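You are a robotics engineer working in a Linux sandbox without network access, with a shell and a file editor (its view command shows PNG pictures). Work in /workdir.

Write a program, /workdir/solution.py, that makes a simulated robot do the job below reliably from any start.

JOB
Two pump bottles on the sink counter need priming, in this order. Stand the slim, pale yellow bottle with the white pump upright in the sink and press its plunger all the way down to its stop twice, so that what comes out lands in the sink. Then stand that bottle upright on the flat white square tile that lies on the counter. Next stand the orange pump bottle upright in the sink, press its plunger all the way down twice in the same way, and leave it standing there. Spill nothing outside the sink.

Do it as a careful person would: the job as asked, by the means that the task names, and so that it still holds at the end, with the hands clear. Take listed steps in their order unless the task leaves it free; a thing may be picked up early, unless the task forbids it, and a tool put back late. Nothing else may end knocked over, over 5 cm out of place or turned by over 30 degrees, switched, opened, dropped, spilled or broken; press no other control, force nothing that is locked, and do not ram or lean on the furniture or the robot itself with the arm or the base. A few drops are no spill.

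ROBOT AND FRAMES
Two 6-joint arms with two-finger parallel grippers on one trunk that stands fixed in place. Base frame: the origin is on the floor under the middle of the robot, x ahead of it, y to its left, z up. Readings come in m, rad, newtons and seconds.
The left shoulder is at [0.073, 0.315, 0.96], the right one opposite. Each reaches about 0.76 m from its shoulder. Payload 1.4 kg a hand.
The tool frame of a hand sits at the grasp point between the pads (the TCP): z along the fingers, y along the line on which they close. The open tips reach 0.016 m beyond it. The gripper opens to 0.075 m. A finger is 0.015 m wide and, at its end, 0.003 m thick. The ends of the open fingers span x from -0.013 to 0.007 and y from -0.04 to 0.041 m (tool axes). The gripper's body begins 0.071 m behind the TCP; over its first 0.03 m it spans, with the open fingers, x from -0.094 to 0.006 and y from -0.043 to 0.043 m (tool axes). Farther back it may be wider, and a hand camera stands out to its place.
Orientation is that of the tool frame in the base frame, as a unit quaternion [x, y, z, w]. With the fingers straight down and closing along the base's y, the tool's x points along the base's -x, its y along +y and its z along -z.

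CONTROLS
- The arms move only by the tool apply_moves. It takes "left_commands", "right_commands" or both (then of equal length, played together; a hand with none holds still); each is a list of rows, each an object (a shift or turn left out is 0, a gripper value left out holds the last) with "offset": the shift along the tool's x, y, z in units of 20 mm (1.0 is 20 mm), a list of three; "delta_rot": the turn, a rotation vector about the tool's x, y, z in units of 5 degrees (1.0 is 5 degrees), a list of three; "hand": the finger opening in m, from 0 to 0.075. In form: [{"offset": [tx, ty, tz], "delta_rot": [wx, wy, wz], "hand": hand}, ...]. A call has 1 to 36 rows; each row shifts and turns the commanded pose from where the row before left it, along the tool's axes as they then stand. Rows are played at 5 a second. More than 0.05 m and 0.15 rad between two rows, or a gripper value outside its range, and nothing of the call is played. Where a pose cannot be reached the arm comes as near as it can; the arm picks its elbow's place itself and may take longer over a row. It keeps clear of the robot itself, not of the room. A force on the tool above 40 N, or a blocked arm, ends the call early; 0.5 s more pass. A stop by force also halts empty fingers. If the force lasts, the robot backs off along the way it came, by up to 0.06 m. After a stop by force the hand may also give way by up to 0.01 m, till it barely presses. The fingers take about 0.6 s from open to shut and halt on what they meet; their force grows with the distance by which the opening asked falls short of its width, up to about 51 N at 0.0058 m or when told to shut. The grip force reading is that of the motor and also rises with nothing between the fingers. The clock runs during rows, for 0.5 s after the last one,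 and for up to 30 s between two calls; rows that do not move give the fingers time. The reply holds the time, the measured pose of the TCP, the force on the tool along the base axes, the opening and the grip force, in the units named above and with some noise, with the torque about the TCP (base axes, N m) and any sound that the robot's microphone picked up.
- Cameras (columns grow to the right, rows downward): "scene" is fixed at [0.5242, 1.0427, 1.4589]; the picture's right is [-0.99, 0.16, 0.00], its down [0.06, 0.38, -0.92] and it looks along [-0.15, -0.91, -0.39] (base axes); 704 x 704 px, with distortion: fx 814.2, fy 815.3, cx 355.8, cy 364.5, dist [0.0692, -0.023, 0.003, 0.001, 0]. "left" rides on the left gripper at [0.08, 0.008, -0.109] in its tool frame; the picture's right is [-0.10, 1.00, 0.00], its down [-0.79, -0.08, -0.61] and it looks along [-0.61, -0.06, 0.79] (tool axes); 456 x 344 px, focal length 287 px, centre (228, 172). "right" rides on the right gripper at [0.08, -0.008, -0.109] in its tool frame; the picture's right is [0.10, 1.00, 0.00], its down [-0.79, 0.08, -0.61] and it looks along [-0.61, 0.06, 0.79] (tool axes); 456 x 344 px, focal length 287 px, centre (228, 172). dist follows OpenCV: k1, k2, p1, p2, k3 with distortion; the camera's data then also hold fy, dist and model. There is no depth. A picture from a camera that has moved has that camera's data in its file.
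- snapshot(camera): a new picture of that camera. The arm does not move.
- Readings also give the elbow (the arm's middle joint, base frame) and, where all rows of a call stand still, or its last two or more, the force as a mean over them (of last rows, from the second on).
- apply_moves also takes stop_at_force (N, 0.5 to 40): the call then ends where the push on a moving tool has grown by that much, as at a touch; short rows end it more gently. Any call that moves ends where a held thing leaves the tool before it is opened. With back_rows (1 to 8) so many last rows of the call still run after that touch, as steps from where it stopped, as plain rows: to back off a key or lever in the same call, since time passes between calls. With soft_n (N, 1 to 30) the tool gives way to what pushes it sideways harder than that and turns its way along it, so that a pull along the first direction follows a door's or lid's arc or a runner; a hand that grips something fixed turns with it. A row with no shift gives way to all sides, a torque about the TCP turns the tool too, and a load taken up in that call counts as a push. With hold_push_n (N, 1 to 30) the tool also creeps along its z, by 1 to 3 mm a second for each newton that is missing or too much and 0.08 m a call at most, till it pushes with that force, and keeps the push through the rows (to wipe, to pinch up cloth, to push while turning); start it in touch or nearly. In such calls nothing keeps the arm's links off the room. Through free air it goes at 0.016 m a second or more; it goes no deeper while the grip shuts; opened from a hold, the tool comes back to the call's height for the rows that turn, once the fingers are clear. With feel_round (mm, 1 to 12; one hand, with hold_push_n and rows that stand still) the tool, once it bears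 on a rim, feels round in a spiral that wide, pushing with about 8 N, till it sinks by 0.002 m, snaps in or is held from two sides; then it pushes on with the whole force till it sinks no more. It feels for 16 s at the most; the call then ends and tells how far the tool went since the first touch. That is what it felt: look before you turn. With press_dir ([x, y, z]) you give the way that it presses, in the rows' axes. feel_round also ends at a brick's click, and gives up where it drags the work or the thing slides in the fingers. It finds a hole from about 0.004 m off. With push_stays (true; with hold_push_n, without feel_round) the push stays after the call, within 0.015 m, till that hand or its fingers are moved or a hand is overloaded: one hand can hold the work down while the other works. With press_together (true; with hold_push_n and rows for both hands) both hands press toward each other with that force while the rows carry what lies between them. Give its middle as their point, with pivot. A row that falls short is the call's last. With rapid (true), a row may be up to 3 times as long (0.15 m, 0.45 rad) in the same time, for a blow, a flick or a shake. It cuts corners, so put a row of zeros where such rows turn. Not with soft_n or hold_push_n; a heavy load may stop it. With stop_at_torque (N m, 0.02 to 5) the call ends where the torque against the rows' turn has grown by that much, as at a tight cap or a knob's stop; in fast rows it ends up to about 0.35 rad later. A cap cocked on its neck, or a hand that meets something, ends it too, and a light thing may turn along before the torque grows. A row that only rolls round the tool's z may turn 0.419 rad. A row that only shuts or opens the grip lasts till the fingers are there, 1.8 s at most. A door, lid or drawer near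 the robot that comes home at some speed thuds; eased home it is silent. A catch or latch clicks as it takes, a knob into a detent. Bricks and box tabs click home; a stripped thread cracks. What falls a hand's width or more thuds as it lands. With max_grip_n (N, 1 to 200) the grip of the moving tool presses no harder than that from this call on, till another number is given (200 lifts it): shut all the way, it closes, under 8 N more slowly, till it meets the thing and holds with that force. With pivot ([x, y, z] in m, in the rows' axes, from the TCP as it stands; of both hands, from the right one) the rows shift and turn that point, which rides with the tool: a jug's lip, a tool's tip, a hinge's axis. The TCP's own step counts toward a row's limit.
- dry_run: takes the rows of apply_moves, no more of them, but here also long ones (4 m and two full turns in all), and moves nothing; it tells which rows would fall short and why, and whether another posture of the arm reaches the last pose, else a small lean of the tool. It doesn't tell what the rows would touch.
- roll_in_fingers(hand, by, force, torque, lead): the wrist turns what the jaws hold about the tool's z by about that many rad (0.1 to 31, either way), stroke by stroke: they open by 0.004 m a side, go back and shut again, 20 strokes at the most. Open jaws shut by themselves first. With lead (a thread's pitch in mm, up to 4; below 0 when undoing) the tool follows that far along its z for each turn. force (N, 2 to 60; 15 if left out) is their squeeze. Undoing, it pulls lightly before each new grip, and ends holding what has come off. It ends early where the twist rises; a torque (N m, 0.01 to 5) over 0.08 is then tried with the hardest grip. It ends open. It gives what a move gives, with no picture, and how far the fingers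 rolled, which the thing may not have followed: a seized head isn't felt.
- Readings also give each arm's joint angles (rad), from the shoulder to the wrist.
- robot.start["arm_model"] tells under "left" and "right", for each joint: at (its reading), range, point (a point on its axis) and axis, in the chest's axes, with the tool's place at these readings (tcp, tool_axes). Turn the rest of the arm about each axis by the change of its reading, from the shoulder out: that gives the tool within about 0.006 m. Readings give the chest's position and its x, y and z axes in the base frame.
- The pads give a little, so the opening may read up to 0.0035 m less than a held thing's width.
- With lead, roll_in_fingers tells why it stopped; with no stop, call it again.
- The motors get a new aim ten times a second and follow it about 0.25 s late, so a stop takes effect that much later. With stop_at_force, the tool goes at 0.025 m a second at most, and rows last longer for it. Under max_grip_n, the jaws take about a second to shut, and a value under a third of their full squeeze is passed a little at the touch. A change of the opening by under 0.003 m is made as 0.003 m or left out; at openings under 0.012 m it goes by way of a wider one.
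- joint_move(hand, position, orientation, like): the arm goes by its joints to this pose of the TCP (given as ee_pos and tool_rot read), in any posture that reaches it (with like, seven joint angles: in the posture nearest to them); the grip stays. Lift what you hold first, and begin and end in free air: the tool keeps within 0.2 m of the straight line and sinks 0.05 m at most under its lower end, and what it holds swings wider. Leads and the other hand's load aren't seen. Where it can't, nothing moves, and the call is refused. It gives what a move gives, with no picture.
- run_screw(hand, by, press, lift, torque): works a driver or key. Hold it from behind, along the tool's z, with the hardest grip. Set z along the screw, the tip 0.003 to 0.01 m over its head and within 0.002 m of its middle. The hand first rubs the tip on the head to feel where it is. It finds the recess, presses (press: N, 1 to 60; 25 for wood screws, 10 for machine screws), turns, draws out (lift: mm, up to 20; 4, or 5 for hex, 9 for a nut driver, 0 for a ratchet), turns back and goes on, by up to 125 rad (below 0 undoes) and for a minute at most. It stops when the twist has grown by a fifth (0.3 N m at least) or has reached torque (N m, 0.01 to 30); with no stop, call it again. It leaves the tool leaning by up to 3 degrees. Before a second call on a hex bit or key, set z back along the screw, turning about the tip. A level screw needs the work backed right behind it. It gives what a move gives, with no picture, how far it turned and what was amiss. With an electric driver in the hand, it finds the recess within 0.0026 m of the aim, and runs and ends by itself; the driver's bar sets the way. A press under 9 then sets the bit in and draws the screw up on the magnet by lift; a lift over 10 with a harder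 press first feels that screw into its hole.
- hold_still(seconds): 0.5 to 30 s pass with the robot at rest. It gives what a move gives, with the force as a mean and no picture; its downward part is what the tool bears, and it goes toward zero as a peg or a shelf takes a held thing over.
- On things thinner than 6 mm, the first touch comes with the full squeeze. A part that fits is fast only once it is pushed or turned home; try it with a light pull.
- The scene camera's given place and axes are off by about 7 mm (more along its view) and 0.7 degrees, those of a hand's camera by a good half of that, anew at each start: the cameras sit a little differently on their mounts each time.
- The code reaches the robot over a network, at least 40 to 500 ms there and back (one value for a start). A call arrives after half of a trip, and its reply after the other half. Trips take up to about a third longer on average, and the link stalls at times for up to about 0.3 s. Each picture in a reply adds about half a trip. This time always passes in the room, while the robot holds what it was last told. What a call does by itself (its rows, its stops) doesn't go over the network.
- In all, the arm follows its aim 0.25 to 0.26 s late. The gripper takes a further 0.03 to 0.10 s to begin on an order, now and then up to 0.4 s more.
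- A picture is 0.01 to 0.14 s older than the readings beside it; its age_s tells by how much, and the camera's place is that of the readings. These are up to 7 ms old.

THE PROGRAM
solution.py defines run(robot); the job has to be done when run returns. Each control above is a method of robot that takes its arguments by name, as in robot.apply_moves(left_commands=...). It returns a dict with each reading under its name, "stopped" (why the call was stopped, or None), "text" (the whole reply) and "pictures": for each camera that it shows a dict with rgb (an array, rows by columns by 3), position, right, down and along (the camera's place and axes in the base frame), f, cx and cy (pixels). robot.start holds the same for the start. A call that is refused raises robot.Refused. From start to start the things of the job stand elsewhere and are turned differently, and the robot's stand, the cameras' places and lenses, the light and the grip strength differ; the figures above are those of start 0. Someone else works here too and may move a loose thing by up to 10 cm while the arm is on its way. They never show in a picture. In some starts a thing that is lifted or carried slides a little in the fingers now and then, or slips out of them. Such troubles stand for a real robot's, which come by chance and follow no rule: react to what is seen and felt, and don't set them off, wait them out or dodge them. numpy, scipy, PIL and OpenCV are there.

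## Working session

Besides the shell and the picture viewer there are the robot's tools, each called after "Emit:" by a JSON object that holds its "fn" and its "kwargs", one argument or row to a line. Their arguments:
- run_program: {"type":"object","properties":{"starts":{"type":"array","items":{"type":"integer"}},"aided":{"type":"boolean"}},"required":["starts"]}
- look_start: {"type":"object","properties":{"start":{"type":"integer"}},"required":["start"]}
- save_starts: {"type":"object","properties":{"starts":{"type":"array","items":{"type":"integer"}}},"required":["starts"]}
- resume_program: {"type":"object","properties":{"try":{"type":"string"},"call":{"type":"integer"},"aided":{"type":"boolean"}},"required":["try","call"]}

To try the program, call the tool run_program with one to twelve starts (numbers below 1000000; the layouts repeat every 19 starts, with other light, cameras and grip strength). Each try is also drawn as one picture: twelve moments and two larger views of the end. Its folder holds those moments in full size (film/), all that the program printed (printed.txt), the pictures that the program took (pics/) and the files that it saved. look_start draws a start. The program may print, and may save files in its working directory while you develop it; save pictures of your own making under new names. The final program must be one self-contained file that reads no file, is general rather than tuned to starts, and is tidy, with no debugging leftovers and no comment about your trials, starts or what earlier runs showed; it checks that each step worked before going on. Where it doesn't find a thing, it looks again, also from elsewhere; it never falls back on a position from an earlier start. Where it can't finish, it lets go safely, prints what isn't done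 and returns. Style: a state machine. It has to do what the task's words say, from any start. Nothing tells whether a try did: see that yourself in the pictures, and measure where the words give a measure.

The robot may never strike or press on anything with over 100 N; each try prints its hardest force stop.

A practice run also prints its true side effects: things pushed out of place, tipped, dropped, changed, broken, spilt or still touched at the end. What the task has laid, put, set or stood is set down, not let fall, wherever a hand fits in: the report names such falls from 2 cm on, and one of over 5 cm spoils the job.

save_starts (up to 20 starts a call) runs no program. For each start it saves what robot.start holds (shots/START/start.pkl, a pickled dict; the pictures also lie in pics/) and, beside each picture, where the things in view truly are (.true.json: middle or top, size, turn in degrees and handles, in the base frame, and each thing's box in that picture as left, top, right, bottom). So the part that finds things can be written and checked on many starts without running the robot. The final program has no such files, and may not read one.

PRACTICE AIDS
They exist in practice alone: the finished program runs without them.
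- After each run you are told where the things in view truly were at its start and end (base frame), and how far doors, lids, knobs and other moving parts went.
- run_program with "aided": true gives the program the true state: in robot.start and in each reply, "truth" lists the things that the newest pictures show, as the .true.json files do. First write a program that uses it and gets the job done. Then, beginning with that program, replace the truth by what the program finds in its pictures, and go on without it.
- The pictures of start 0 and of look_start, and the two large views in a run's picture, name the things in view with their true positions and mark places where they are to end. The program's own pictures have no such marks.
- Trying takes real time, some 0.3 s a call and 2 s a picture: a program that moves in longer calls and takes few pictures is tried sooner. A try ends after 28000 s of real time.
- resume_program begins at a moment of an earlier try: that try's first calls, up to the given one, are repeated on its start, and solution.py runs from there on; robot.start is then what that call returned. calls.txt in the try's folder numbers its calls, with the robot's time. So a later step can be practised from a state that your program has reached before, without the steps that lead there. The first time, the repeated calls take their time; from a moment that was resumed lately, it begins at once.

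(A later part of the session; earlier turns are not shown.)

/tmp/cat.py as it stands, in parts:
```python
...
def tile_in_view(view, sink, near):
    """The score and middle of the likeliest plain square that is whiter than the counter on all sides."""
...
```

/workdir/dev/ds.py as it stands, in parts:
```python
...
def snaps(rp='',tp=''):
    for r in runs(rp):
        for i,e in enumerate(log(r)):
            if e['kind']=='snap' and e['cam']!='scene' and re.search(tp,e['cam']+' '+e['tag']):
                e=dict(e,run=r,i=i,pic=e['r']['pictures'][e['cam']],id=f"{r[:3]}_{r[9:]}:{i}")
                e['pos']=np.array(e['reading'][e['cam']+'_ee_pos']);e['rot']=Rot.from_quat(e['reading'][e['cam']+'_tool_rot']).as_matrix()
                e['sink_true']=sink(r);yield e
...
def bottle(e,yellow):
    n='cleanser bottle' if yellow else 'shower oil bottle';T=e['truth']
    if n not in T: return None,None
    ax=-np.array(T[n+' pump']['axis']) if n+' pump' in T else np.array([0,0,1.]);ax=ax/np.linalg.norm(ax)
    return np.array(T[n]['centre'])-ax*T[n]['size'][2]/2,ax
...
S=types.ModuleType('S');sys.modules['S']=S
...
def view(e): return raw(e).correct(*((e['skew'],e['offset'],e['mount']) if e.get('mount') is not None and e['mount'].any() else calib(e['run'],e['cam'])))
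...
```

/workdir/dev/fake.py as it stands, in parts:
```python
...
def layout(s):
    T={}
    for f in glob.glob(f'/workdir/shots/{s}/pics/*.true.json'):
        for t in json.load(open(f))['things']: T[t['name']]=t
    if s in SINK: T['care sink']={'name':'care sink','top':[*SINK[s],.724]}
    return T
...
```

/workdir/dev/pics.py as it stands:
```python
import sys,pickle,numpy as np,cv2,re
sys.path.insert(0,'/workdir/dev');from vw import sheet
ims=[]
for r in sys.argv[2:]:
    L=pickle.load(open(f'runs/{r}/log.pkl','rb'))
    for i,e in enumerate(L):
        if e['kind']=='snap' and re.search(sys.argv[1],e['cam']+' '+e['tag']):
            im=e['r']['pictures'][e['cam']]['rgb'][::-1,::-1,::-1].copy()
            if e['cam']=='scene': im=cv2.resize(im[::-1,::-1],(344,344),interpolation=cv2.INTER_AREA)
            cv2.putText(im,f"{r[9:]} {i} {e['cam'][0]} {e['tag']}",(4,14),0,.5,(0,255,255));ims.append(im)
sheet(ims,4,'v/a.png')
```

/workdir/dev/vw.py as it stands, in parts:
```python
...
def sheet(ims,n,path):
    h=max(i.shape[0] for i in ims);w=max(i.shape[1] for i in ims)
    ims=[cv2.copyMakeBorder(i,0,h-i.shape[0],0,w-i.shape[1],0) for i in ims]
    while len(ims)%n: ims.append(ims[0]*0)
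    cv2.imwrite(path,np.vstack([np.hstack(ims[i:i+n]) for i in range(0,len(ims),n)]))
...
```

```bash
cd /workdir && python dev/lg.py 010_start19 '' 86 150 | cut -c1-200; python dev/pics.py 'look/|carry|approach' 010_start19
```

```text
86 136.9 l pump/grip p[588 272 952] e[-1 0 -4] r[-0.1 0.5 -0.0] L0.0 w74.9 | foot[595 271 724] ax[-0 -0] col-tcp[7 -1 -62] pump-0.0
87 138.5 l pump/move p[593 270 919] e[-1 1 5] r[-0.1 -0.7 0.1] L0.0 w74.9 | foot[595 271 724] ax[-0 -0] col-tcp[2 1 -29] pump-0.0
89 141.0 l pick/move p[597 270 897] e[1 0 9] r[0.0 -0.6 -0.0] L0.0 w74.9 | foot[595 271 724] ax[-0 -0] col-tcp[-2 1 -7] pump-0.0
90 142.0 l pick/settle p[596 270 888] e[-1 0 -1] r[0.1 0.0 -0.1] L0.0 w74.9 | foot[595 271 724] ax[-0 -0] col-tcp[-1 1 2] pump-0.0
92 145.1 l pick/grip p[596 270 888] e[-1 0 -0] r[0.0 0.0 -0.0] L0.0 w27.0 | foot[595 271 724] ax[-0 -0] col-tcp[-1 1 3] pump-0.0
93 147.0 l pick/move p[597 270 922] e[0 -0 -2] r[0.0 -0.1 -0.0] L1.7 w20.3 | foot[577 276 726] ax[1 -1] col-tcp[-16 3 -29] pump-0.0
95 150.2 l carry/move p[602 270 995] e[101 138 -109] r[-11.0 -1.8 -13.4] L1.7 w0.0 | foot[578 271 724] ax[-0 -0] col-tcp[-25 1 -105] pump-0.0 stopped:stopped in row 4 (left hand): the held thing left 
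96 152.2 l look/withdraw/grip p[602 270 995] e[0 -0 0] r[0.0 0.0 0.0] L0.0 w74.9 | foot[578 271 724] ax[-0 -0] col-tcp[-25 1 -105] pump-0.0
97 155.7 l look/withdraw/move p[261 288 1094] e[1 -1 -3] r[-0.1 0.2 0.3] L0.0 w74.9 | foot[578 271 724] ax[-0 -0] col-tcp[317 -17 -204] pump-0.0
98 156.7 l /look_toward/park/move p[261 288 1095] e[1 -1 -2] r[-0.0 0.2 0.2] L0.0 w74.9 | foot[578 271 724] ax[-0 -0] col-tcp[317 -17 -205] pump-0.0
100 159.4 r /look_toward/park/move p[232 -198 1102] e[1 -1 0] r[0.0 -0.0 0.5] L0.0 w74.9 | foot[578 271 724] ax[-0 -0] col-tcp[346 469 -211] pump-0.0
102 162.0 r /look_toward/park/move p[259 -280 1101] e[0 1 -0] r[-0.1 0.1 -0.4] L0.0 w74.9 | foot[578 271 724] ax[-0 -0] col-tcp[319 550 -211] pump-0.0
104 167.6 r approach/park/move p[261 -298 1101] e[1 2 -0] r[0.1 0.1 -0.4] L0.0 w74.9 | foot[578 271 724] ax[-0 -0] col-tcp[317 569 -211] pump-0.0
105 168.6 l approach/park/move p[261 288 1096] e[2 -1 -2] r[-0.0 0.1 0.2] L0.0 w74.9 | foot[578 271 724] ax[-0 -0] col-tcp[317 -17 -206] pump-0.0
106 171.2 l approach/move p[456 277 976] e[-2 -1 -1] r[0.0 0.6 -0.0] L0.0 w74.9 | foot[578 271 724] ax[-0 -0] col-tcp[122 -6 -86] pump-0.0
108 173.6 l approach/move p[529 273 921] e[-5 -2 0] r[-0.1 0.4 -0.1] L0.0 w74.9 | foot[578 271 724] ax[-0 -0] col-tcp[49 -2 -30] pump-0.0
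110 176.3 l pick/move p[578 272 890] e[-4 -1 2] r[-0.2 0.3 -0.0] L0.0 w74.9 | foot[578 271 724] ax[-0 -0] col-tcp[0 -1 1] pump-0.0
111 177.4 l pick/settle p[581 272 887] e[-1 -1 -1] r[-0.2 0.4 -0.0] L0.0 w74.9 | foot[578 271 724] ax[-0 -0] col-tcp[-3 -1 3] pump-0.0
113 180.5 l pick/grip p[583 272 889] e[1 -1 1] r[0.1 -0.1 0.1] L0.0 w26.8 | foot[578 271 724] ax[-0 -0] col-tcp[-5 -1 3] pump-0.0
114 182.4 l pick/move p[581 272 915] e[0 -1 -9] r[0.1 0.8 0.1] L1.7 w26.8 | foot[573 272 750] ax[1 -0] col-tcp[-5 0 1] pump-0.0
116 187.8 l carry/move p[494 137 1082] e[0 0 2] r[0.0 -0.3 -0.1] L1.7 w26.5 | foot[489 139 918] ax[-0 -1] col-tcp[-5 -0 2] pump-0.0
118 190.6 l set_down/lower/move p[494 136 1053] e[1 -0 -4] r[0.0 0.8 -0.1] L1.7 w26.5 | foot[487 140 888] ax[1 -1] col-tcp[-4 0 2] pump-0.0
119 191.7 l set_down/lower/settle p[494 135 1055] e[1 -1 -1] r[-0.0 0.4 0.1] L1.7 w26.5 | foot[488 139 890] ax[1 -1] col-tcp[-4 0 1] pump-0.0
120 193.7 l set_down/lower/move p[491 138 1045] e[-2 1 1] r[-0.1 0.4 -0.0] L0.0 w26.5 | foot[485 140 880] ax[1 -1] col-tcp[-4 -1 2] pump-0.0
121 194.7 l set_down/lower/move p[490 139 1045] e[-3 2 2] r[-0.1 0.2 0.0] L-0.7 w26.5 | foot[485 140 880] ax[-0 -1] col-tcp[-6 -2 3] pump-0.0
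122 195.8 l set_down/lower/move p[490 138 1045] e[-3 2 1] r[-0.1 0.2 0.0] L0.0 w26.5 | foot[485 140 880] ax[-0 -1] col-tcp[-6 -2 2] pump-0.0
123 199.2 l set_down/release/grip p[491 137 1046] e[-2 1 1] r[-0.1 -0.1 -0.1] L0.0 w74.9 | foot[485 140 880] ax[-0 -0] col-tcp[-6 3 0] pump-0.0
124 200.9 l set_down/move p[479 143 1069] e[2 0 -7] r[0.0 0.6 0.1] L0.0 w74.9 | foot[485 140 880] ax[-0 -0] col-tcp[6 -3 -23] pump-0.0
126 204.5 l look/withdraw/move p[250 228 1099] e[2 -1 1] r[0.0 -0.6 0.2] L0.0 w74.9 | foot[485 140 880] ax[-0 -0] col-tcp[235 -88 -52] pump-0.0
127 205.5 l /look_toward/park/move p[249 229 1098] e[2 -2 -0] r[0.0 -0.5 0.3] L0.0 w74.9 | foot[485 140 880] ax[-0 -0] col-tcp[236 -89 -52] pump-0.0
129 208.2 r /look_toward/park/move p[232 -198 1102] e[1 -1 0] r[0.2 -0.1 0.3] L0.0 w74.9 | foot[485 140 880] ax[-0 -0] col-tcp[253 338 -55] pump-0.0
131 210.8 r /look_toward/park/move p[260 -280 1101] e[1 0 -1] r[0.1 0.1 -0.4] L0.0 w74.9 | foot[485 140 880] ax[-0 -0] col-tcp[225 420 -54] pump-0.0
133 218.0 l approach/park/move p[260 299 1098] e[-0 -1 -1] r[-0.2 0.1 -0.3] L0.0 w74.9 | foot[485 140 880] ax[-0 -0] col-tcp[225 -159 -51] pump-0.0
134 220.7 r approach/park/move p[198 -157 1102] e[-0 -1 0] r[0.2 0.0 0.3] L0.0 w74.9 | foot[485 140 880] ax[-0 -0] col-tcp[286 297 -55] pump-0.0
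135 223.5 r approach/move p[392 45 1077] e[-3 -4 -2] r[0.2 0.7 -0.0] L0.0 w74.9 | foot[485 140 880] ax[-0 -0] col-tcp[93 95 -30] pump-0.0
137 225.9 r approach/move p[447 104 1075] e[1 -3 3] r[0.1 -0.3 -0.1] L0.0 w74.9 | foot[485 140 880] ax[-0 -0] col-tcp[38 36 -29] pump-0.0
139 228.6 r pick/move p[482 141 1062] e[0 -2 4] r[0.1 -0.5 -0.1] L0.0 w74.9 | foot[485 140 880] ax[-0 -0] col-tcp[3 -1 -16] pump-0.0
140 229.7 r pick/settle p[482 142 1058] e[-0 -1 -0] r[-0.0 0.1 -0.2] L0.0 w74.9 | foot[485 140 880] ax[-0 -0] col-tcp[3 -2 -12] pump-0.0
142 232.7 r pick/grip p[483 142 1059] e[1 -1 1] r[0.3 0.2 -0.3] L0.0 w29.6 | foot[475 148 882] ax[4 -3] col-tcp[4 -4 -11] pump1.9
143 234.6 r pick/move p[481 139 1092] e[3 -0 -2] r[0.0 0.1 -0.1] L1.7 w29.6 | foot[476 151 912] ax[3 -5] col-tcp[3 -4 -13] pump1.9
145 241.5 r carry/move p[236 -202 1112] e[2 0 -0] r[0.4 -0.5 -0.4] L1.7 w29.6 | foot[171 -225 955] ax[22 6] col-tcp[0 -5 -4] pump1.6
147 247.2 r carry/move p[471 -256 1092] e[-3 1 -2] r[0.0 0.5 -0.0] L1.7 w29.4 | foot[468 -259 920] ax[1 1] col-tcp[-1 -1 -5] pump1.5
149 249.8 r set_down/lower/move p[485 -253 1086] e[-0 0 7] r[0.0 -0.7 0.1] L1.7 w29.4 | foot[486 -256 914] ax[-1 1] col-tcp[-1 -1 -6] pump1.5
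150 250.8 r set_down/lower/settle p[485 -252 1080] e[0 1 1] r[-0.1 -0.1 -0.1] L1.7 w29.4 | foot[485 -256 908] ax[-0 1] col-tcp[-0 -2 -5] pump1.5
```

View /workdir/runs/010_start19/film.png

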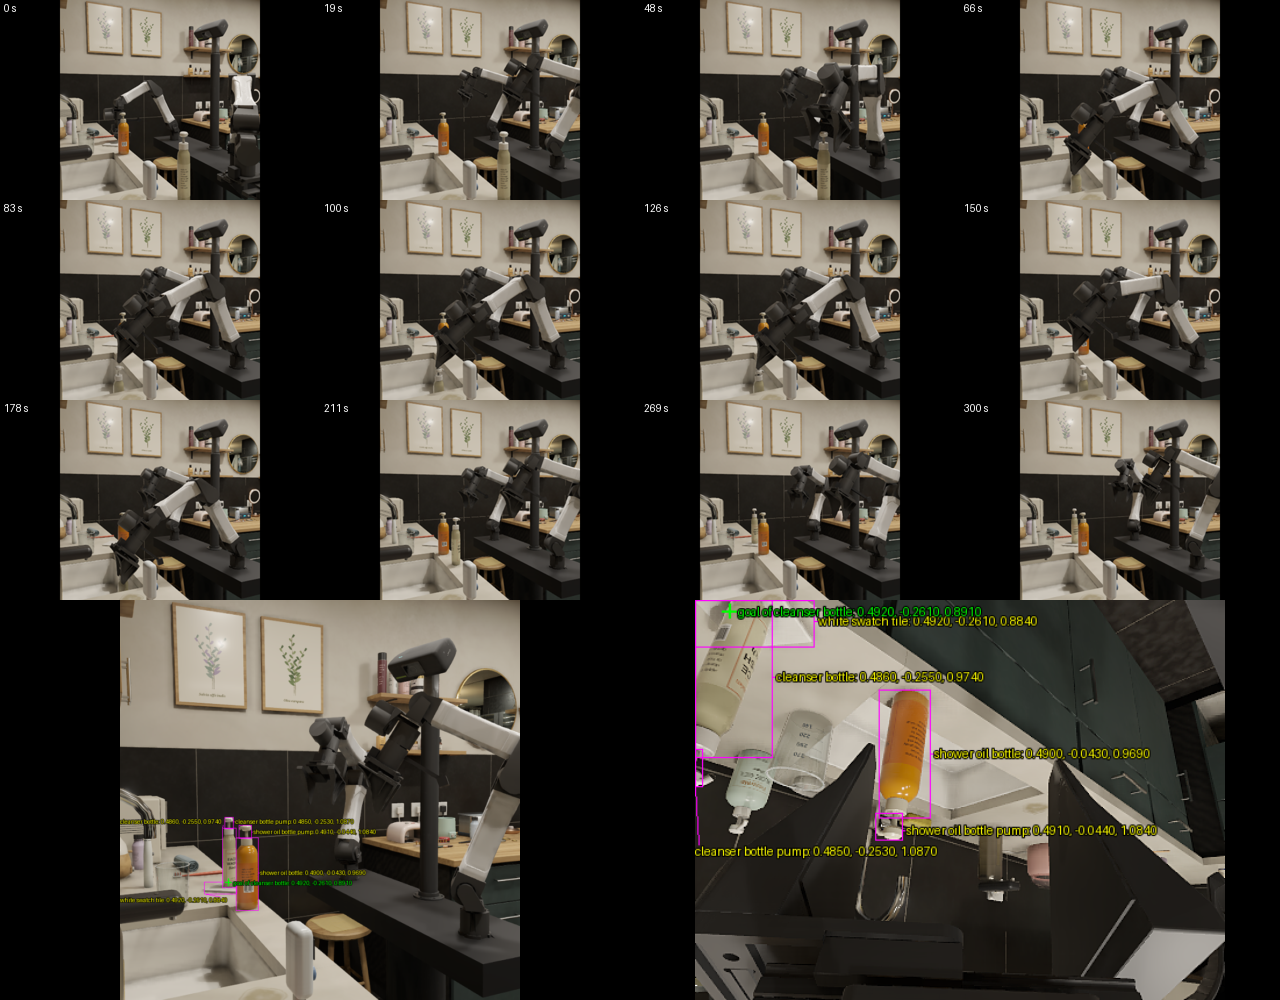

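```bash
cd /workdir && cat > dev/pi.py <<'E'
import sys,pickle,numpy as np,cv2,re
sys.path.insert(0,'/workdir/dev');from vw import sheet
ims=[];k=float(sys.argv[1]);cols=int(sys.argv[2])
for a in sys.argv[3:]:
    r,ids=a.split(':');r=r.replace('_','_start')
    L=pickle.load(open(f'runs/{r}/log.pkl','rb'))
    for i in map(int,ids.split(',')):
        e=L[i];im=e['r']['pictures'][e['cam']]['rgb'][::-1,::-1,::-1].copy()
        im=cv2.resize(im,None,fx=k,fy=k,interpolation=cv2.INTER_CUBIC)
        cv2.putText(im,f"{r[9:]} {i} {e['cam'][0]} {e['tag']}",(4,14),0,.5,(0,255,255));ims.append(im)
sheet(ims,cols,'v/a.png')
E
python dev/pi.py 1.3 2 010_19:141,144,91,94
```

```text
(no output)
```

View /workdir/v/a.png

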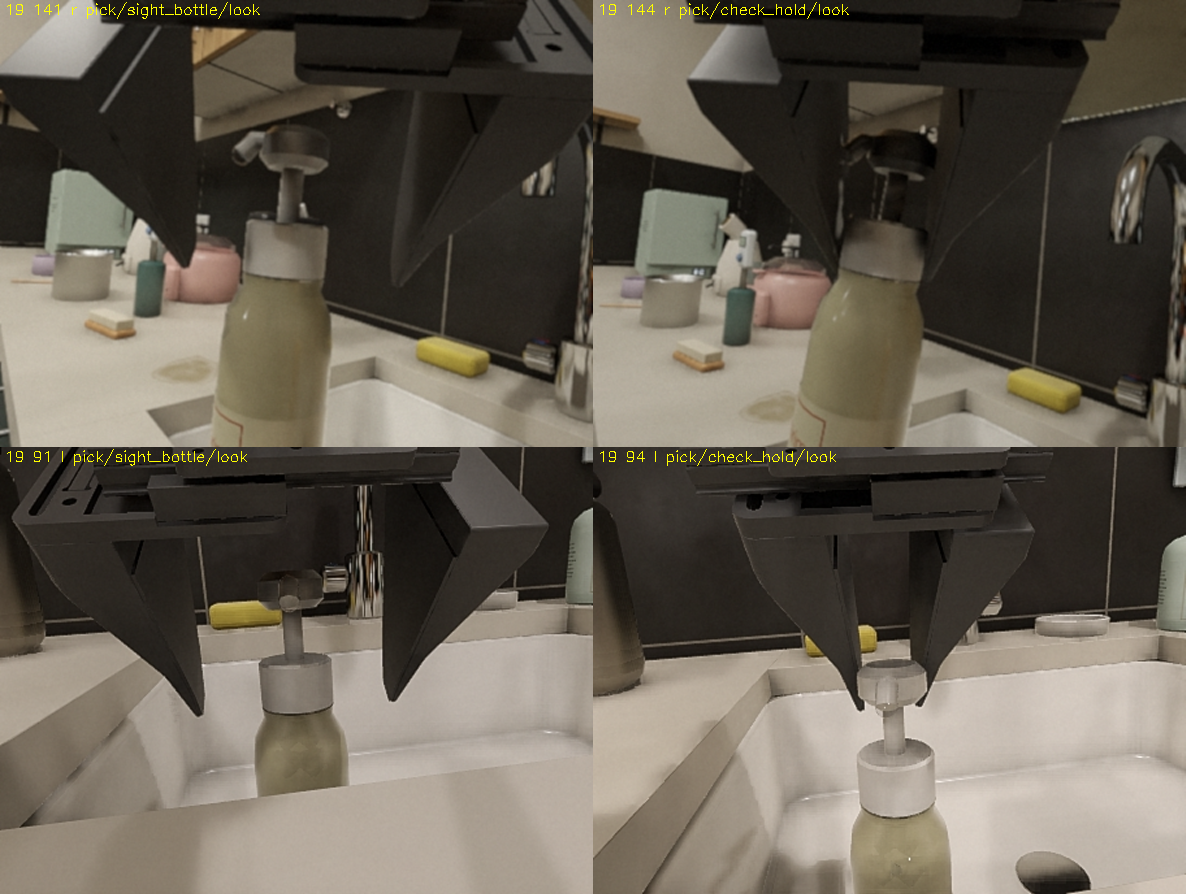

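```bash
cd /workdir && cat dev/fake.py | head -12; python - <<'E'
import sys;sys.path.insert(0,'dev')
from fake import layout
import json,numpy as np
L=layout(0)
for k in L:
    if 'bottle' in k and ('cleanser' in k or 'oil' in k) or 'tile' in k: print(json.dumps(L[k]))
for i in range(19):
    L=layout(i)
    y,o,t=L.get('cleanser bottle'),L.get('shower oil bottle'),L.get('white swatch tile')
    f=lambda b:(np.round(b['centre'][:2],2).tolist(),b.get('turn',b.get('turn_deg'))) if b else None
    print(i,L['care sink']['top'][:2],f(y),f(o),f(t))
E
```

```text
# kinematic stand-in to catch coding errors and check planning
import sys,pickle,json,glob,numpy as np,os,time
from scipy.spatial.transform import Rotation as Rot
SINK={3:(.645,-.01),9:(.645,-.01),11:(.645,-.01),12:(.695,.04),15:(.645,.04),16:(.645,-.06),17:(.645,-.01)}
def layout(s):
    T={}
    for f in glob.glob(f'/workdir/shots/{s}/pics/*.true.json'):
        for t in json.load(open(f))['things']: T[t['name']]=t
    if s in SINK: T['care sink']={'name':'care sink','top':[*SINK[s],.724]}
    return T
if __name__=='__main__':
  sys.path.insert(0,'/workdir');import solution as S
{"name": "cleanser bottle", "centre": [0.459, 0.51, 0.966], "size": [0.037, 0.037, 0.173], "yaw": -68.0, "tilt": 0, "foot_top_z": [0.88, 1.053]}
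{"name": "cleanser bottle pump", "centre": [0.457, 0.509, 1.079], "handles": [[0.459, 0.51, 1.085]], "moves": "slides", "axis": [0.0, 0.0, -1.0], "now": -0.0, "shut_open": [0.0, 0.013]}
{"name": "white swatch tile", "centre": [0.492, -0.261, 0.884], "size": [0.1, 0.1, 0.008], "yaw": -127.0, "tilt": 0, "foot_top_z": [0.88, 0.888]}
{"name": "shower oil bottle", "centre": [0.49, -0.043, 0.969], "size": [0.052, 0.052, 0.178], "yaw": 42.0, "tilt": 0, "foot_top_z": [0.88, 1.058]}
{"name": "shower oil bottle pump", "centre": [0.491, -0.044, 1.084], "handles": [[0.49, -0.043, 1.09]], "moves": "slides", "axis": [0.0, 0.0, -1.0], "now": -0.0, "shut_open": [0.0, 0.013]}
0 [0.695, 0.14] ([0.46, 0.51], None) ([0.49, -0.04], None) ([0.49, -0.26], None)
1 [0.645, -0.06] ([0.49, 0.2], None) ([0.42, -0.17], None) ([0.46, -0.37], None)
2 [0.745, -0.11] ([0.54, 0.27], None) ([0.53, -0.27], None) ([0.56, -0.47], None)
3 [0.645, -0.01] ([0.42, 0.2], None) ([0.48, -0.28], None) ([0.5, -0.42], None)
4 [0.645, -0.01] ([0.43, 0.22], None) ([0.43, -0.27], None) ([0.45, -0.44], None)
5 [0.695, -0.01] ([0.64, 0.27], None) ([0.48, -0.16], None) ([0.58, -0.47], None)
6 [0.645, -0.01] ([0.51, 0.36], None) ([0.45, -0.13], None) ([0.46, -0.31], None)
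7 [0.645, -0.06] ([0.55, 0.3], None) ([0.44, -0.28], None) ([0.49, -0.46], None)
8 [0.645, -0.01] ([0.45, 0.23], None) ([0.45, -0.15], None) ([0.45, -0.39], None)
9 [0.645, -0.01] ([0.55, 0.28], None) ([0.43, -0.16], None) ([0.51, -0.45], None)
10 [0.695, -0.01] ([0.49, 0.31], None) ([0.48, -0.18], None) ([0.49, -0.31], None)
11 [0.645, -0.01] ([0.6, 0.37], None) ([0.41, -0.08], None) ([0.44, -0.31], None)
12 [0.695, 0.04] ([0.47, 0.46], None) ([0.55, -0.21], None) ([0.56, -0.35], None)
13 [0.695, 0.04] ([0.65, 0.31], None) ([0.47, -0.24], None) ([0.54, -0.41], None)
14 [0.695, 0.14] ([0.52, 0.31], None) ([0.49, -0.08], None) ([0.5, -0.32], None)
15 [0.645, 0.04] ([0.44, 0.5], None) ([0.44, -0.08], None) ([0.46, -0.29], None)
16 [0.645, -0.06] ([0.46, 0.19], None) ([0.42, -0.22], None) ([0.49, -0.5], None)
17 [0.645, -0.01] ([0.45, 0.13], None) ([0.44, -0.18], None) ([0.54, -0.44], None)
18 [0.695, -0.01] ([0.6, 0.35], None) ([0.48, -0.14], None) ([0.49, -0.46], None)
```

```bash
cd /workdir && python - <<'E'
import sys;sys.path.insert(0,'dev')
from fake import layout
import json,numpy as np,glob
print(sorted(int(p.split('/')[-1]) for p in glob.glob('shots/*') if p.split('/')[-1].isdigit()))
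w=lambda a:(a+180)%360-180
for i in list(range(19))+[19,20,21,22]:
    L=layout(i);o=[]
    for n,sy in(('cleanser bottle',.3),('shower oil bottle',-.3)):
        if n in L:
            b=L[n];br=np.degrees(np.arctan2(b['centre'][1]-sy,b['centre'][0]-.06))
            p=L.get(n+' pump');d=np.degrees(np.arctan2(*(np.array(p['centre'])-b['centre'])[1::-1])) if p else np.nan
            o.append(f"{n[:4]} yaw {b['yaw']:5.0f} nozzle {w(b['yaw']-90):5.0f} ({d:5.0f}) rel {w(b['yaw']-90-br):5.0f}")
    print(i,' | '.join(o))
E
for r in runs/00[5-8]* runs/010*; do python dev/lg.py ${r#runs/} 'pick/grip' 2>/dev/null | sed "s|^|${r#runs/} |" | sed -E 's/ e\[.*L0.0//' ; done
```

```text
[0, 1, 2, 3, 4, 5, 6, 7, 8, 9, 10, 11, 12, 13, 14, 15, 16, 17, 18]
0 clea yaw   -68 nozzle  -158 ( -153) rel   174 | show yaw    42 nozzle   -48 (  -45) rel   -79
1 clea yaw   -15 nozzle  -105 (  -90) rel   -92 | show yaw   -89 nozzle  -179 (  180) rel   161
2 clea yaw   -23 nozzle  -113 ( -117) rel  -109 | show yaw   146 nozzle    56 (   63) rel    52
3 clea yaw   -40 nozzle  -130 ( -135) rel  -115 | show yaw   -17 nozzle  -107 ( -117) rel  -109
4 clea yaw  -141 nozzle   129 (  135) rel   141 | show yaw  -139 nozzle   131 (  117) rel   126
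5 clea yaw   -72 nozzle  -162 ( -153) rel  -159 | show yaw    60 nozzle   -30 (  -27) rel   -49
6 clea yaw    18 nozzle   -72 (  -63) rel   -79 | show yaw   128 nozzle    38 (   27) rel    15
7 clea yaw     4 nozzle   -86 (  -90) rel   -85 | show yaw    67 nozzle   -23 (  -27) rel   -26
8 clea yaw  -152 nozzle   118 (  117) rel   128 | show yaw   -34 nozzle  -124 ( -117) rel  -145
9 clea yaw   141 nozzle    51 (   45) rel    54 | show yaw    46 nozzle   -44 (  -45) rel   -65
10 clea yaw    99 nozzle     9 (    0) rel     8 | show yaw  -135 nozzle   135 (  135) rel   119
11 clea yaw  -134 nozzle   136 (  135) rel   129 | show yaw   -97 nozzle   173 (  180) rel   141
12 clea yaw    23 nozzle   -67 (  -63) rel   -88 | show yaw    -3 nozzle   -93 (  -90) rel  -103
13 clea yaw  -145 nozzle   125 (  135) rel   124 | show yaw   -84 nozzle  -174 (  180) rel   177
14 clea yaw  -180 nozzle    90 (   90) rel    88 | show yaw   -67 nozzle  -157 ( -153) rel   176
15 clea yaw  -114 nozzle   156 (  153) rel   129 | show yaw   -32 nozzle  -122 ( -117) rel  -152
16 clea yaw   -91 nozzle   179 (  180) rel  -165 | show yaw    40 nozzle   -50 (  -63) rel   -63
17 clea yaw    95 nozzle     5 (    0) rel    28 | show yaw  -108 nozzle   162 (  153) rel   144
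18 clea yaw   163 nozzle    73 (   90) rel    68 | show yaw   163 nozzle    73 (   63) rel    53
19 
20 
21 
22 
007_start2 26 27.7 l pick/grip p[538 265 1046] w29.0 | foot[535 252 882] ax[1 5] col-tcp[0 2 2] pump1.3
008_start19 23 37.3 l pick/grip p[460 510 1048] w27.0 | foot[459 510 880] ax[-1 1] col-tcp[-3 2 -1] pump-0.0
008_start22 23 28.8 l pick/grip p[424 201 1048] w35.8 | foot[421 200 880] ax[1 2] col-tcp[-1 4 -1] pump0.0
008_start24 23 32.0 l pick/grip p[636 273 1048] w26.5 | foot[636 271 880] ax[-0 -0] col-tcp[0 -2 -0] pump-0.0
008_start30 28 29.4 l pick/grip p[598 367 1046] w30.4 | foot[597 367 880] ax[-0 1] col-tcp[-1 3 2] pump-0.0
008_start30 108 122.2 r pick/grip p[547 121 889] w29.9 | foot[540 132 726] ax[2 -3] col-tcp[-1 1 4] pump2.0
008_start30 143 163.2 r pick/grip p[411 -80 1052] w27.1 | foot[409 -84 881] ax[-0 2] col-tcp[-2 2 1] pump0.3
010_start19 28 52.0 l pick/grip p[465 509 1047] w26.8 | foot[459 510 880] ax[-0 -0] col-tcp[-6 1 1] pump-0.0
010_start19 92 145.1 l pick/grip p[596 270 888] w27.0 | foot[595 271 724] ax[-0 -0] col-tcp[-1 1 3] pump-0.0
010_start19 113 180.5 l pick/grip p[583 272 889] w26.8 | foot[578 271 724] ax[-0 -0] col-tcp[-5 -1 3] pump-0.0
010_start19 142 232.7 r pick/grip p[483 142 1059] w29.6 | foot[475 148 882] ax[4 -3] col-tcp[4 -4 -11] pump1.9
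010_start24 29 50.1 l pick/grip p[637 276 1042] w26.9 | foot[636 273 880] ax[-0 -1] col-tcp[-1 -5 6] pump-0.0
010_start24 112 163.6 r pick/grip p[589 48 892] w27.0 | foot[586 52 724] ax[-0 -1] col-tcp[-3 2 -0] pump-0.0
010_start53 28 43.6 l pick/grip p[442 499 1055] w27.3 | foot[441 497 880] ax[1 -0] col-tcp[0 -2 -8] pump0.0
010_start53 114 147.1 r pick/grip p[534 158 916] w29.5 | foot[535 148 724] ax[2 -3] col-tcp[6 -18 -25] pump1.2
010_start55 30 45.6 l pick/grip p[448 133 1051] w27.2 | foot[447 132 880] ax[-0 1] col-tcp[-1 1 -4] pump-0.0
010_start55 131 179.4 r pick/grip p[535 120 913] w27.2 | foot[545 103 724] ax[-0 -0] col-tcp[10 -17 -22] pump-0.0
010_start55 162 232.0 r pick/grip p[438 -169 1075] w27.2 | foot[442 -175 880] ax[1 -1] col-tcp[6 -8 -23] pump-0.0
```

```bash
cd /workdir && cat dev/tt.py; cat > dev/tt2.py <<'E'
from ds import *
for e in snaps(sys.argv[1],sys.argv[2]):
    v=view(e);t=np.array(e['truth']['white swatch tile']['centre']);f,_=bottle(e,True)
    s,p=S.tile_in_view(v,e['sink'],None);s2,p2=S.tile_in_view(v,e['sink'],t)
    print(e['id'],e['tag'][:22],'on' if np.hypot(*(f-t)[:2])<.05 else '--',f'{s:.2f}',((p-t)[:2]*1000).round(),f'{s2:.2f}',((p2-t)[:2]*1000).round(),(e['offset']*1000).round())
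E
python dev/tt2.py 010 'right (look|carry/aim)'
```

```text
import sys,time;sys.path.insert(0,'/workdir/dev');from ds import *
for r in runs(sys.argv[1]):
    es=list(snaps(r+'$','survey|calibrate'));vs=[view(e) for e in es];t0=time.time();n=len(vs)//2
    k=S.find_sink(vs,(SX[r,'left']+SX[r,'right'])/2);t1=time.time()
    T=np.array(es[-1]['truth']['white swatch tile']['centre'][:2]);R=[S.tile_in_view(v,k,None) for v in vs];t2=time.time()
    print(f"{r[9:]} off{calib(r,'left')[1][2]*1000:.0f},{calib(r,'right')[1][2]*1000:.0f} dx{(SX[r,'left']-SX[r,'right'])*1000:.0f} sink{((k-sink(r))*1000).round()} {t1-t0:.1f}s {t2-t1:.1f}s",*[f'{s:.2f}({(t[0]-T[0])*1000:.0f},{(t[1]-T[1])*1000:.0f})' for s,t in R if S.flat_distance(t,T)<.035],'false %.2f'%max(s for s,t in R if S.flat_distance(t,T)>.035))
010_19:101 look/look_toward/look -- 0.66 [0. 7.] 0.66 [1. 7.] [ 0.  0. -1.]
010_19:103 look/look_toward/look -- 0.70 [4. 4.] 0.70 [4. 3.] [ 0.  0. -1.]
010_19:130 look/look_toward/look -- 0.66 [0. 7.] 0.66 [1. 7.] [ 0.  0. -1.]
010_19:132 look/look_toward/look -- 0.69 [4. 3.] 0.69 [4. 3.] [ 0.  0. -1.]
010_19:146 carry/aim_at_tile/look -- 0.49 [-11.   5.] 0.49 [-12.   6.] [  0.   0. -12.]
010_19:159 look/look_toward/look on 0.25 [ 85. 212.] 0.24 [-4.  4.] [ 0.  0. -6.]
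010_19:161 look/look_toward/look on 0.19 [ 81. 215.] 0.15 [ 97. -58.] [ 0.  0. -6.]
010_19:163 look/look_toward/look on 0.25 [ 79. 211.] 0.25 [-4.  5.] [ 0.  0. -6.]
010_19:173 look/find_things/sweep on 0.23 [ 273. -438.] 0.14 [110. -47.] [ 0.  0. -6.]
010_19:175 look/find_things/sweep on 0.29 [ 79. 213.] 0.19 [102. -51.] [ 0.  0. -6.]
010_19:177 look/find_things/sweep on 0.27 [ 84. 217.] 0.27 [-5.  8.] [ 0.  0. -6.]
010_19:179 look/find_things/sweep on 0.27 [ 80. 213.] 0.15 [100. -58.] [ 0.  0. -6.]
010_24:93 look/look_toward/look -- 0.31 [-11.   5.] 0.31 [-11.   4.] [ 0.  0. -4.]
010_24:95 look/look_toward/look -- 0.72 [-3.  2.] 0.72 [-3.  2.] [ 0.  0. -4.]
010_24:116 carry/aim_at_tile/look -- 0.76 [0. 2.] 0.76 [0. 2.] [ 0.  0. -0.]
010_24:129 look/look_toward/look on 0.40 [6. 3.] 0.40 [6. 3.] [0. 0. 2.]
010_24:131 look/look_toward/look on 0.25 [-18. 280.] 0.15 [-1.  2.] [0. 0. 2.]
010_24:133 look/look_toward/look on 0.37 [ 4. -1.] 0.37 [ 4. -1.] [0. 0. 2.]
010_24:143 look/find_things/sweep on 0.40 [ 7. -0.] 0.39 [7. 0.] [0. 0. 2.]
010_24:145 look/find_things/sweep on 0.42 [4. 3.] 0.42 [4. 3.] [0. 0. 2.]
010_24:147 look/find_things/sweep on 0.27 [152.  21.] 0.19 [-2.  3.] [0. 0. 2.]
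010_24:149 look/find_things/sweep on 0.23 [-12. 266.] 0.00 [0. 0.] [0. 0. 2.]
010_53:94 look/look_toward/look -- 0.53 [-2. 16.] 0.53 [-2. 16.] [  0.   0. -12.]
010_53:96 look/look_toward/look -- 0.74 [ 2. -0.] 0.74 [2. 0.] [  0.   0. -12.]
010_53:118 carry/aim_at_tile/look -- 0.48 [-17.  11.] 0.48 [-17.  11.] [  0.   0. -28.]
010_53:131 look/look_toward/look on 0.37 [ 54. 147.] 0.26 [-9.  4.] [  0.   0. -21.]
010_53:133 look/look_toward/look on 0.36 [ 52. 159.] 0.21 [49. 97.] [  0.   0. -21.]
010_53:135 look/look_toward/look on 0.35 [ 53. 144.] 0.26 [-9.  1.] [  0.   0. -21.]
010_53:145 look/find_things/sweep on 0.19 [ 119. -247.] 0.16 [ 93. -61.] [  0.   0. -21.]
010_53:147 look/find_things/sweep on 0.38 [ 57. 145.] 0.30 [-9.  2.] [  0.   0. -21.]
010_53:149 look/find_things/sweep on 0.37 [ 55. 154.] 0.22 [-10.   9.] [  0.   0. -21.]
010_53:151 look/find_things/sweep on 0.37 [ 48. 159.] 0.23 [49. 98.] [  0.   0. -21.]
010_55:79 look/look_toward/look -- 0.50 [-6. 12.] 0.50 [-6. 12.] [  0.   0. -25.]
010_55:81 look/look_toward/look -- 0.75 [-7. -6.] 0.75 [-7. -6.] [  0.   0. -25.]
010_55:117 look/look_toward/look -- 0.51 [-7. 12.] 0.51 [-7. 12.] [  0.   0. -25.]
010_55:119 look/look_toward/look -- 0.77 [-7. -7.] 0.77 [-7. -7.] [  0.   0. -25.]
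010_55:135 carry/aim_at_tile/look -- 0.79 [-2.  5.] 0.79 [-2.  5.] [  0.   0. -24.]
010_55:147 look/look_toward/look on 0.49 [-1. -4.] 0.49 [-1. -4.] [  0.   0. -21.]
010_55:149 look/look_toward/look on 0.21 [-16. 245.] 0.22 [-3. 10.] [  0.   0. -21.]
010_55:151 look/look_toward/look on 0.49 [-1. -7.] 0.49 [-1. -7.] [  0.   0. -21.]
010_55:223 look/look_toward/look on 0.51 [-2. -7.] 0.51 [-2. -7.] [  0.   0. -21.]
010_55:225 look/look_toward/look on 0.26 [-3. 11.] 0.25 [-4. 11.] [  0.   0. -21.]
010_55:227 look/look_toward/look on 0.49 [-1. -7.] 0.49 [-1. -7.] [  0.   0. -21.]
```

```bash
cd /workdir && python dev/lg.py 010_start55 '' 58 76 | cut -c1-200;  python dev/lg.py 010_start53 '' 104 130 | cut -c1-200; cat dev/tb.py
```

```text
59 82.7 l pump/press/lean/move p[536 104 932] e[0 -2 -5] r[0.1 -0.0 0.1] L-12.7 w0.0 | foot[544 103 724] ax[-0 -0] col-tcp[8 -1 -42] pump10.3 Fz12.0
60 83.9 l pump/press/lean/move p[536 107 929] e[1 1 -3] r[0.1 0.2 -0.0] L-15.4 w0.0 | foot[544 103 724] ax[-0 -0] col-tcp[9 -4 -39] pump13.0 Fz15.6
62 85.6 l pump/press/lean/move p[535 108 926] e[1 1 -4] r[-0.1 0.1 -0.1] L-18.4 w0.0 | foot[544 103 724] ax[-0 -0] col-tcp[9 -5 -35] pump13.0 Fz17.1
63 86.8 l pump/press/lean/move p[539 105 928] e[5 -1 3] r[-0.1 -1.5 -0.1] L-15.5 w0.0 | foot[544 103 724] ax[-0 -0] col-tcp[5 -2 -38] pump13.0 Fz15.9
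64 88.1 l pump/press/lean/move p[540 105 931] e[5 -1 3] r[-0.2 -1.8 -0.0] L-12.5 w0.0 | foot[544 103 724] ax[-0 -0] col-tcp[4 -2 -41] pump11.2 Fz11.3
65 89.3 l pump/press/lean/move p[538 105 935] e[2 -0 4] r[-0.3 -1.5 0.1] L-9.5 w0.0 | foot[544 103 724] ax[-0 -0] col-tcp[6 -2 -44] pump8.7 Fz8.5
66 90.6 l pump/press/lean/move p[538 106 940] e[0 1 5] r[-0.2 -0.9 0.1] L-6.5 w0.0 | foot[544 103 724] ax[-0 -0] col-tcp[6 -3 -49] pump6.2 Fz6.0
67 92.2 l pump/press/lean/move p[538 105 944] e[-0 -0 5] r[-0.1 -0.9 0.2] L-3.5 w0.0 | foot[544 103 724] ax[-0 -0] col-tcp[6 -2 -54] pump2.8 Fz4.7
68 93.4 l pump/press/lean/move p[537 105 948] e[-2 1 4] r[-0.1 -0.3 0.1] L-0.5 w0.0 | foot[544 103 724] ax[-0 -0] col-tcp[7 -2 -58] pump0.1 Fz-0.3
69 94.9 l pump/press/move p[538 105 960] e[-1 1 -3] r[0.1 0.4 0.1] L0.0 w0.0 | foot[544 103 724] ax[-0 -0] col-tcp[6 -2 -69] pump-0.0 Fz-1.5
70 96.1 l pump/hover/move p[540 104 958] e[1 -0 3] r[0.0 -0.4 0.0] L0.0 w0.0 | foot[544 103 724] ax[-0 -0] col-tcp[4 -1 -68] pump-0.0
71 97.0 l pump/hover/settle p[540 104 957] e[1 -0 2] r[-0.1 -0.3 0.1] L0.0 w0.0 | foot[544 103 724] ax[-0 -0] col-tcp[4 -1 -67] pump-0.0
72 97.9 l pump/hover/settle p[539 104 956] e[0 -0 1] r[-0.1 -0.3 0.1] L0.0 w0.0 | foot[544 103 724] ax[-0 -0] col-tcp[5 -1 -65] pump-0.0
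74 100.0 l look/withdraw/grip p[539 104 956] e[0 0 0] r[0.0 -0.1 0.1] L0.0 w75.0 | foot[544 103 724] ax[-0 -0] col-tcp[5 -2 -65] pump-0.0
75 103.0 l look/withdraw/move p[247 225 1099] e[2 1 -5] r[-0.0 0.2 0.1] L0.0 w75.0 | foot[544 103 724] ax[-0 -0] col-tcp[297 -122 -208] pump-0.0
76 103.9 l /look_toward/park/move p[247 225 1100] e[2 1 -5] r[0.1 0.2 0.1] L0.0 w75.0 | foot[544 103 724] ax[-0 -0] col-tcp[297 -122 -209] pump-0.0
104 138.7 r pick/settle p[531 160 921] e[0 1 3] r[-0.3 -0.2 0.2] L0.0 w75.0 | foot[539 142 724] ax[-0 -0] col-tcp[8 -18 -30] pump-0.0
105 139.5 r pick/settle p[530 158 913] e[-1 -0 -5] r[-0.0 0.5 -0.1] L0.0 w75.0 | foot[539 142 724] ax[-0 -0] col-tcp[9 -16 -22] pump-0.0
106 140.3 r pick/settle p[530 158 917] e[-0 -0 -0] r[-0.1 0.4 -0.1] L0.0 w75.0 | foot[539 142 724] ax[-0 -0] col-tcp[9 -16 -27] pump-0.0
108 141.4 r pick/move p[534 160 925] e[1 1 6] r[-0.2 -0.5 -0.1] L0.0 w75.0 | foot[539 142 724] ax[-0 -0] col-tcp[5 -18 -34] pump-0.0
109 142.2 r pick/settle p[532 158 911] e[-1 -1 -8] r[0.2 0.6 -0.2] L0.0 w75.0 | foot[539 142 724] ax[-0 -0] col-tcp[7 -16 -20] pump-0.0
110 143.0 r pick/settle p[535 160 927] e[1 1 8] r[-0.2 -0.5 0.0] L0.0 w75.0 | foot[539 142 724] ax[-0 -0] col-tcp[4 -18 -36] pump-0.0
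111 143.8 r pick/settle p[533 159 914] e[-0 -0 -5] r[0.1 0.5 -0.2] L0.0 w75.0 | foot[539 142 724] ax[-0 -0] col-tcp[6 -17 -24] pump-0.0
112 144.6 r pick/settle p[534 158 916] e[0 -1 -2] r[0.0 0.4 -0.1] L0.0 w75.0 | foot[539 142 724] ax[-0 -0] col-tcp[5 -16 -26] pump-0.0
114 147.1 r pick/grip p[534 158 916] e[1 -1 -2] r[0.3 0.3 0.1] L0.0 w29.5 | foot[535 148 724] ax[2 -3] col-tcp[6 -18 -25] pump1.2
115 148.7 r pick/move p[530 155 939] e[1 -1 -14] r[0.1 1.1 0.0] L1.7 w29.5 | foot[534 147 745] ax[1 -3] col-tcp[8 -18 -27] pump1.2
117 157.1 r carry/move p[243 -212 1127] e[3 1 -1] r[-0.0 -0.6 -0.4] L1.7 w28.8 | foot[198 -226 953] ax[15 2] col-tcp[0 -9 -13] pump0.1
119 161.5 r carry/move p[441 -275 1106] e[-2 1 -2] r[-0.2 0.4 0.0] L1.7 w28.5 | foot[446 -272 920] ax[-2 -1] col-tcp[-0 -1 -18] pump-0.0
121 163.6 r set_down/lower/move p[443 -277 1091] e[2 3 -2] r[-0.2 0.7 0.0] L1.7 w28.5 | foot[448 -274 904] ax[-2 -1] col-tcp[-0 -1 -19] pump-0.0
122 164.4 r set_down/lower/settle p[441 -279 1092] e[0 1 -0] r[-0.1 0.1 -0.0] L1.7 w28.5 | foot[447 -276 906] ax[-2 -1] col-tcp[0 -1 -20] pump-0.0
123 166.2 r set_down/lower/move p[436 -280 1074] e[-5 0 -7] r[-0.3 1.5 -0.3] L0.0 w28.5 | foot[439 -279 888] ax[-1 -1] col-tcp[-0 -1 -18] pump0.0
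124 167.6 r set_down/lower/move p[434 -280 1074] e[-6 -1 2] r[-0.1 0.3 -0.4] L-0.7 w28.5 | foot[440 -279 888] ax[-2 -1] col-tcp[0 -1 -18] pump0.0
125 168.4 r set_down/lower/move p[435 -280 1074] e[-6 -1 0] r[-0.0 0.3 -0.2] L0.0 w28.5 | foot[440 -279 888] ax[-2 -1] col-tcp[-0 -1 -18] pump0.0
126 171.2 r set_down/release/grip p[437 -280 1076] e[-3 -1 3] r[-0.2 -0.6 -0.2] L0.0 w75.0 | foot[440 -278 888] ax[-0 -0] col-tcp[3 3 -22] pump-0.0
127 172.8 r set_down/move p[425 -280 1099] e[2 1 -7] r[-0.1 0.7 -0.2] L0.0 w75.0 | foot[440 -278 888] ax[-0 -0] col-tcp[15 2 -45] pump-0.0
129 175.6 r look/withdraw/move p[261 -290 1119] e[1 1 -2] r[0.3 -0.1 -0.3] L0.0 w75.0 | foot[440 -278 888] ax[-0 -0] col-tcp[179 12 -65] pump-0.0
130 176.4 r /look_toward/park/move p[260 -288 1119] e[1 -0 -2] r[0.2 0.1 -0.0] L0.0 w75.0 | foot[440 -278 888] ax[-0 -0] col-tcp[180 10 -64] pump-0.0
import sys,time;sys.path.insert(0,'/workdir/dev');from ds import *
R=[];rng=np.random.default_rng(0);f=lambda v,k=1000,d=1:'['+' '.join(f'{x*k:5.{d}f}' for x in v)+']'
for e in snaps(sys.argv[1],sys.argv[2]):
    y='yellow' in e['bottle'];b=S.Bottle('b',*((.0185,.173,1.7,S.pale_yellow) if y else (.026,.178,3.3,S.orange)));foot,ax=bottle(e,y);v=view(e)
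    if ax[2]<.9: continue
    if S.is_sunk(foot): v=v.into(e['sink_true'])
    held='hold' in e['tag'] or 'carry' in e['tag'];S.LAST[:]=foot,ax,0,0,0;pr=e['load']<0
    s=S.locate_bottle(v,b,foot+rng.normal(0,.003,3),ax,.018,np.radians(2 if held else .3),pr);F,A,q,sc,n=S.LAST;tp=F+A*b.height
    top=foot+ax*b.height;d=S.unit((top-v.position)*[1,1,0]);B=np.array([d,np.cross(S.UP,d),S.UP])
    t=f"{e['id']} {e['cam'][0]} {e['tag'][-24:]:24} L{e['load']:3.0f} e{q:.2f} h{sc:.2f} n{n} top{f(B@(tp-top))} ax{f((B@(A-ax))[:2],57.3)}"
    im=canvas(v,2,.7);P,T=S.bottle_outline(b,tp,A,v.position,pr);n,o,w=S.nearest_edges(v,P,T,1);px=v.project(P);im[cv2.resize(v.free,None,fx=2,fy=2)<.5]//=2
    dots(im,px[w>.4],2,(0,200,0),1);dots(im,px[w<=.4],2,(0,0,255),1);u=int(np.clip(v.project(tp)[0]*2,135,777))
    R.append((min(q-.38,sc-.45),t,label(im[:520,u-135:u+135][::-1,::-1],e['id']),B@(tp-top),B@(A-ax)))
R.sort(key=lambda x:x[0]);N=int(sys.argv[3]) if len(sys.argv)>3 else 7
for x in R[:N]: print(x[1])
print(len(R),'top',f(np.median([x[3] for x in R],0)),f(np.std([x[3] for x in R],0)),'ax',f(np.median([x[4] for x in R],0),57.3),f(np.std([x[4] for x in R],0),57.3))
sheet([x[2] for x in R[:N]],7,'v/a.png')
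```

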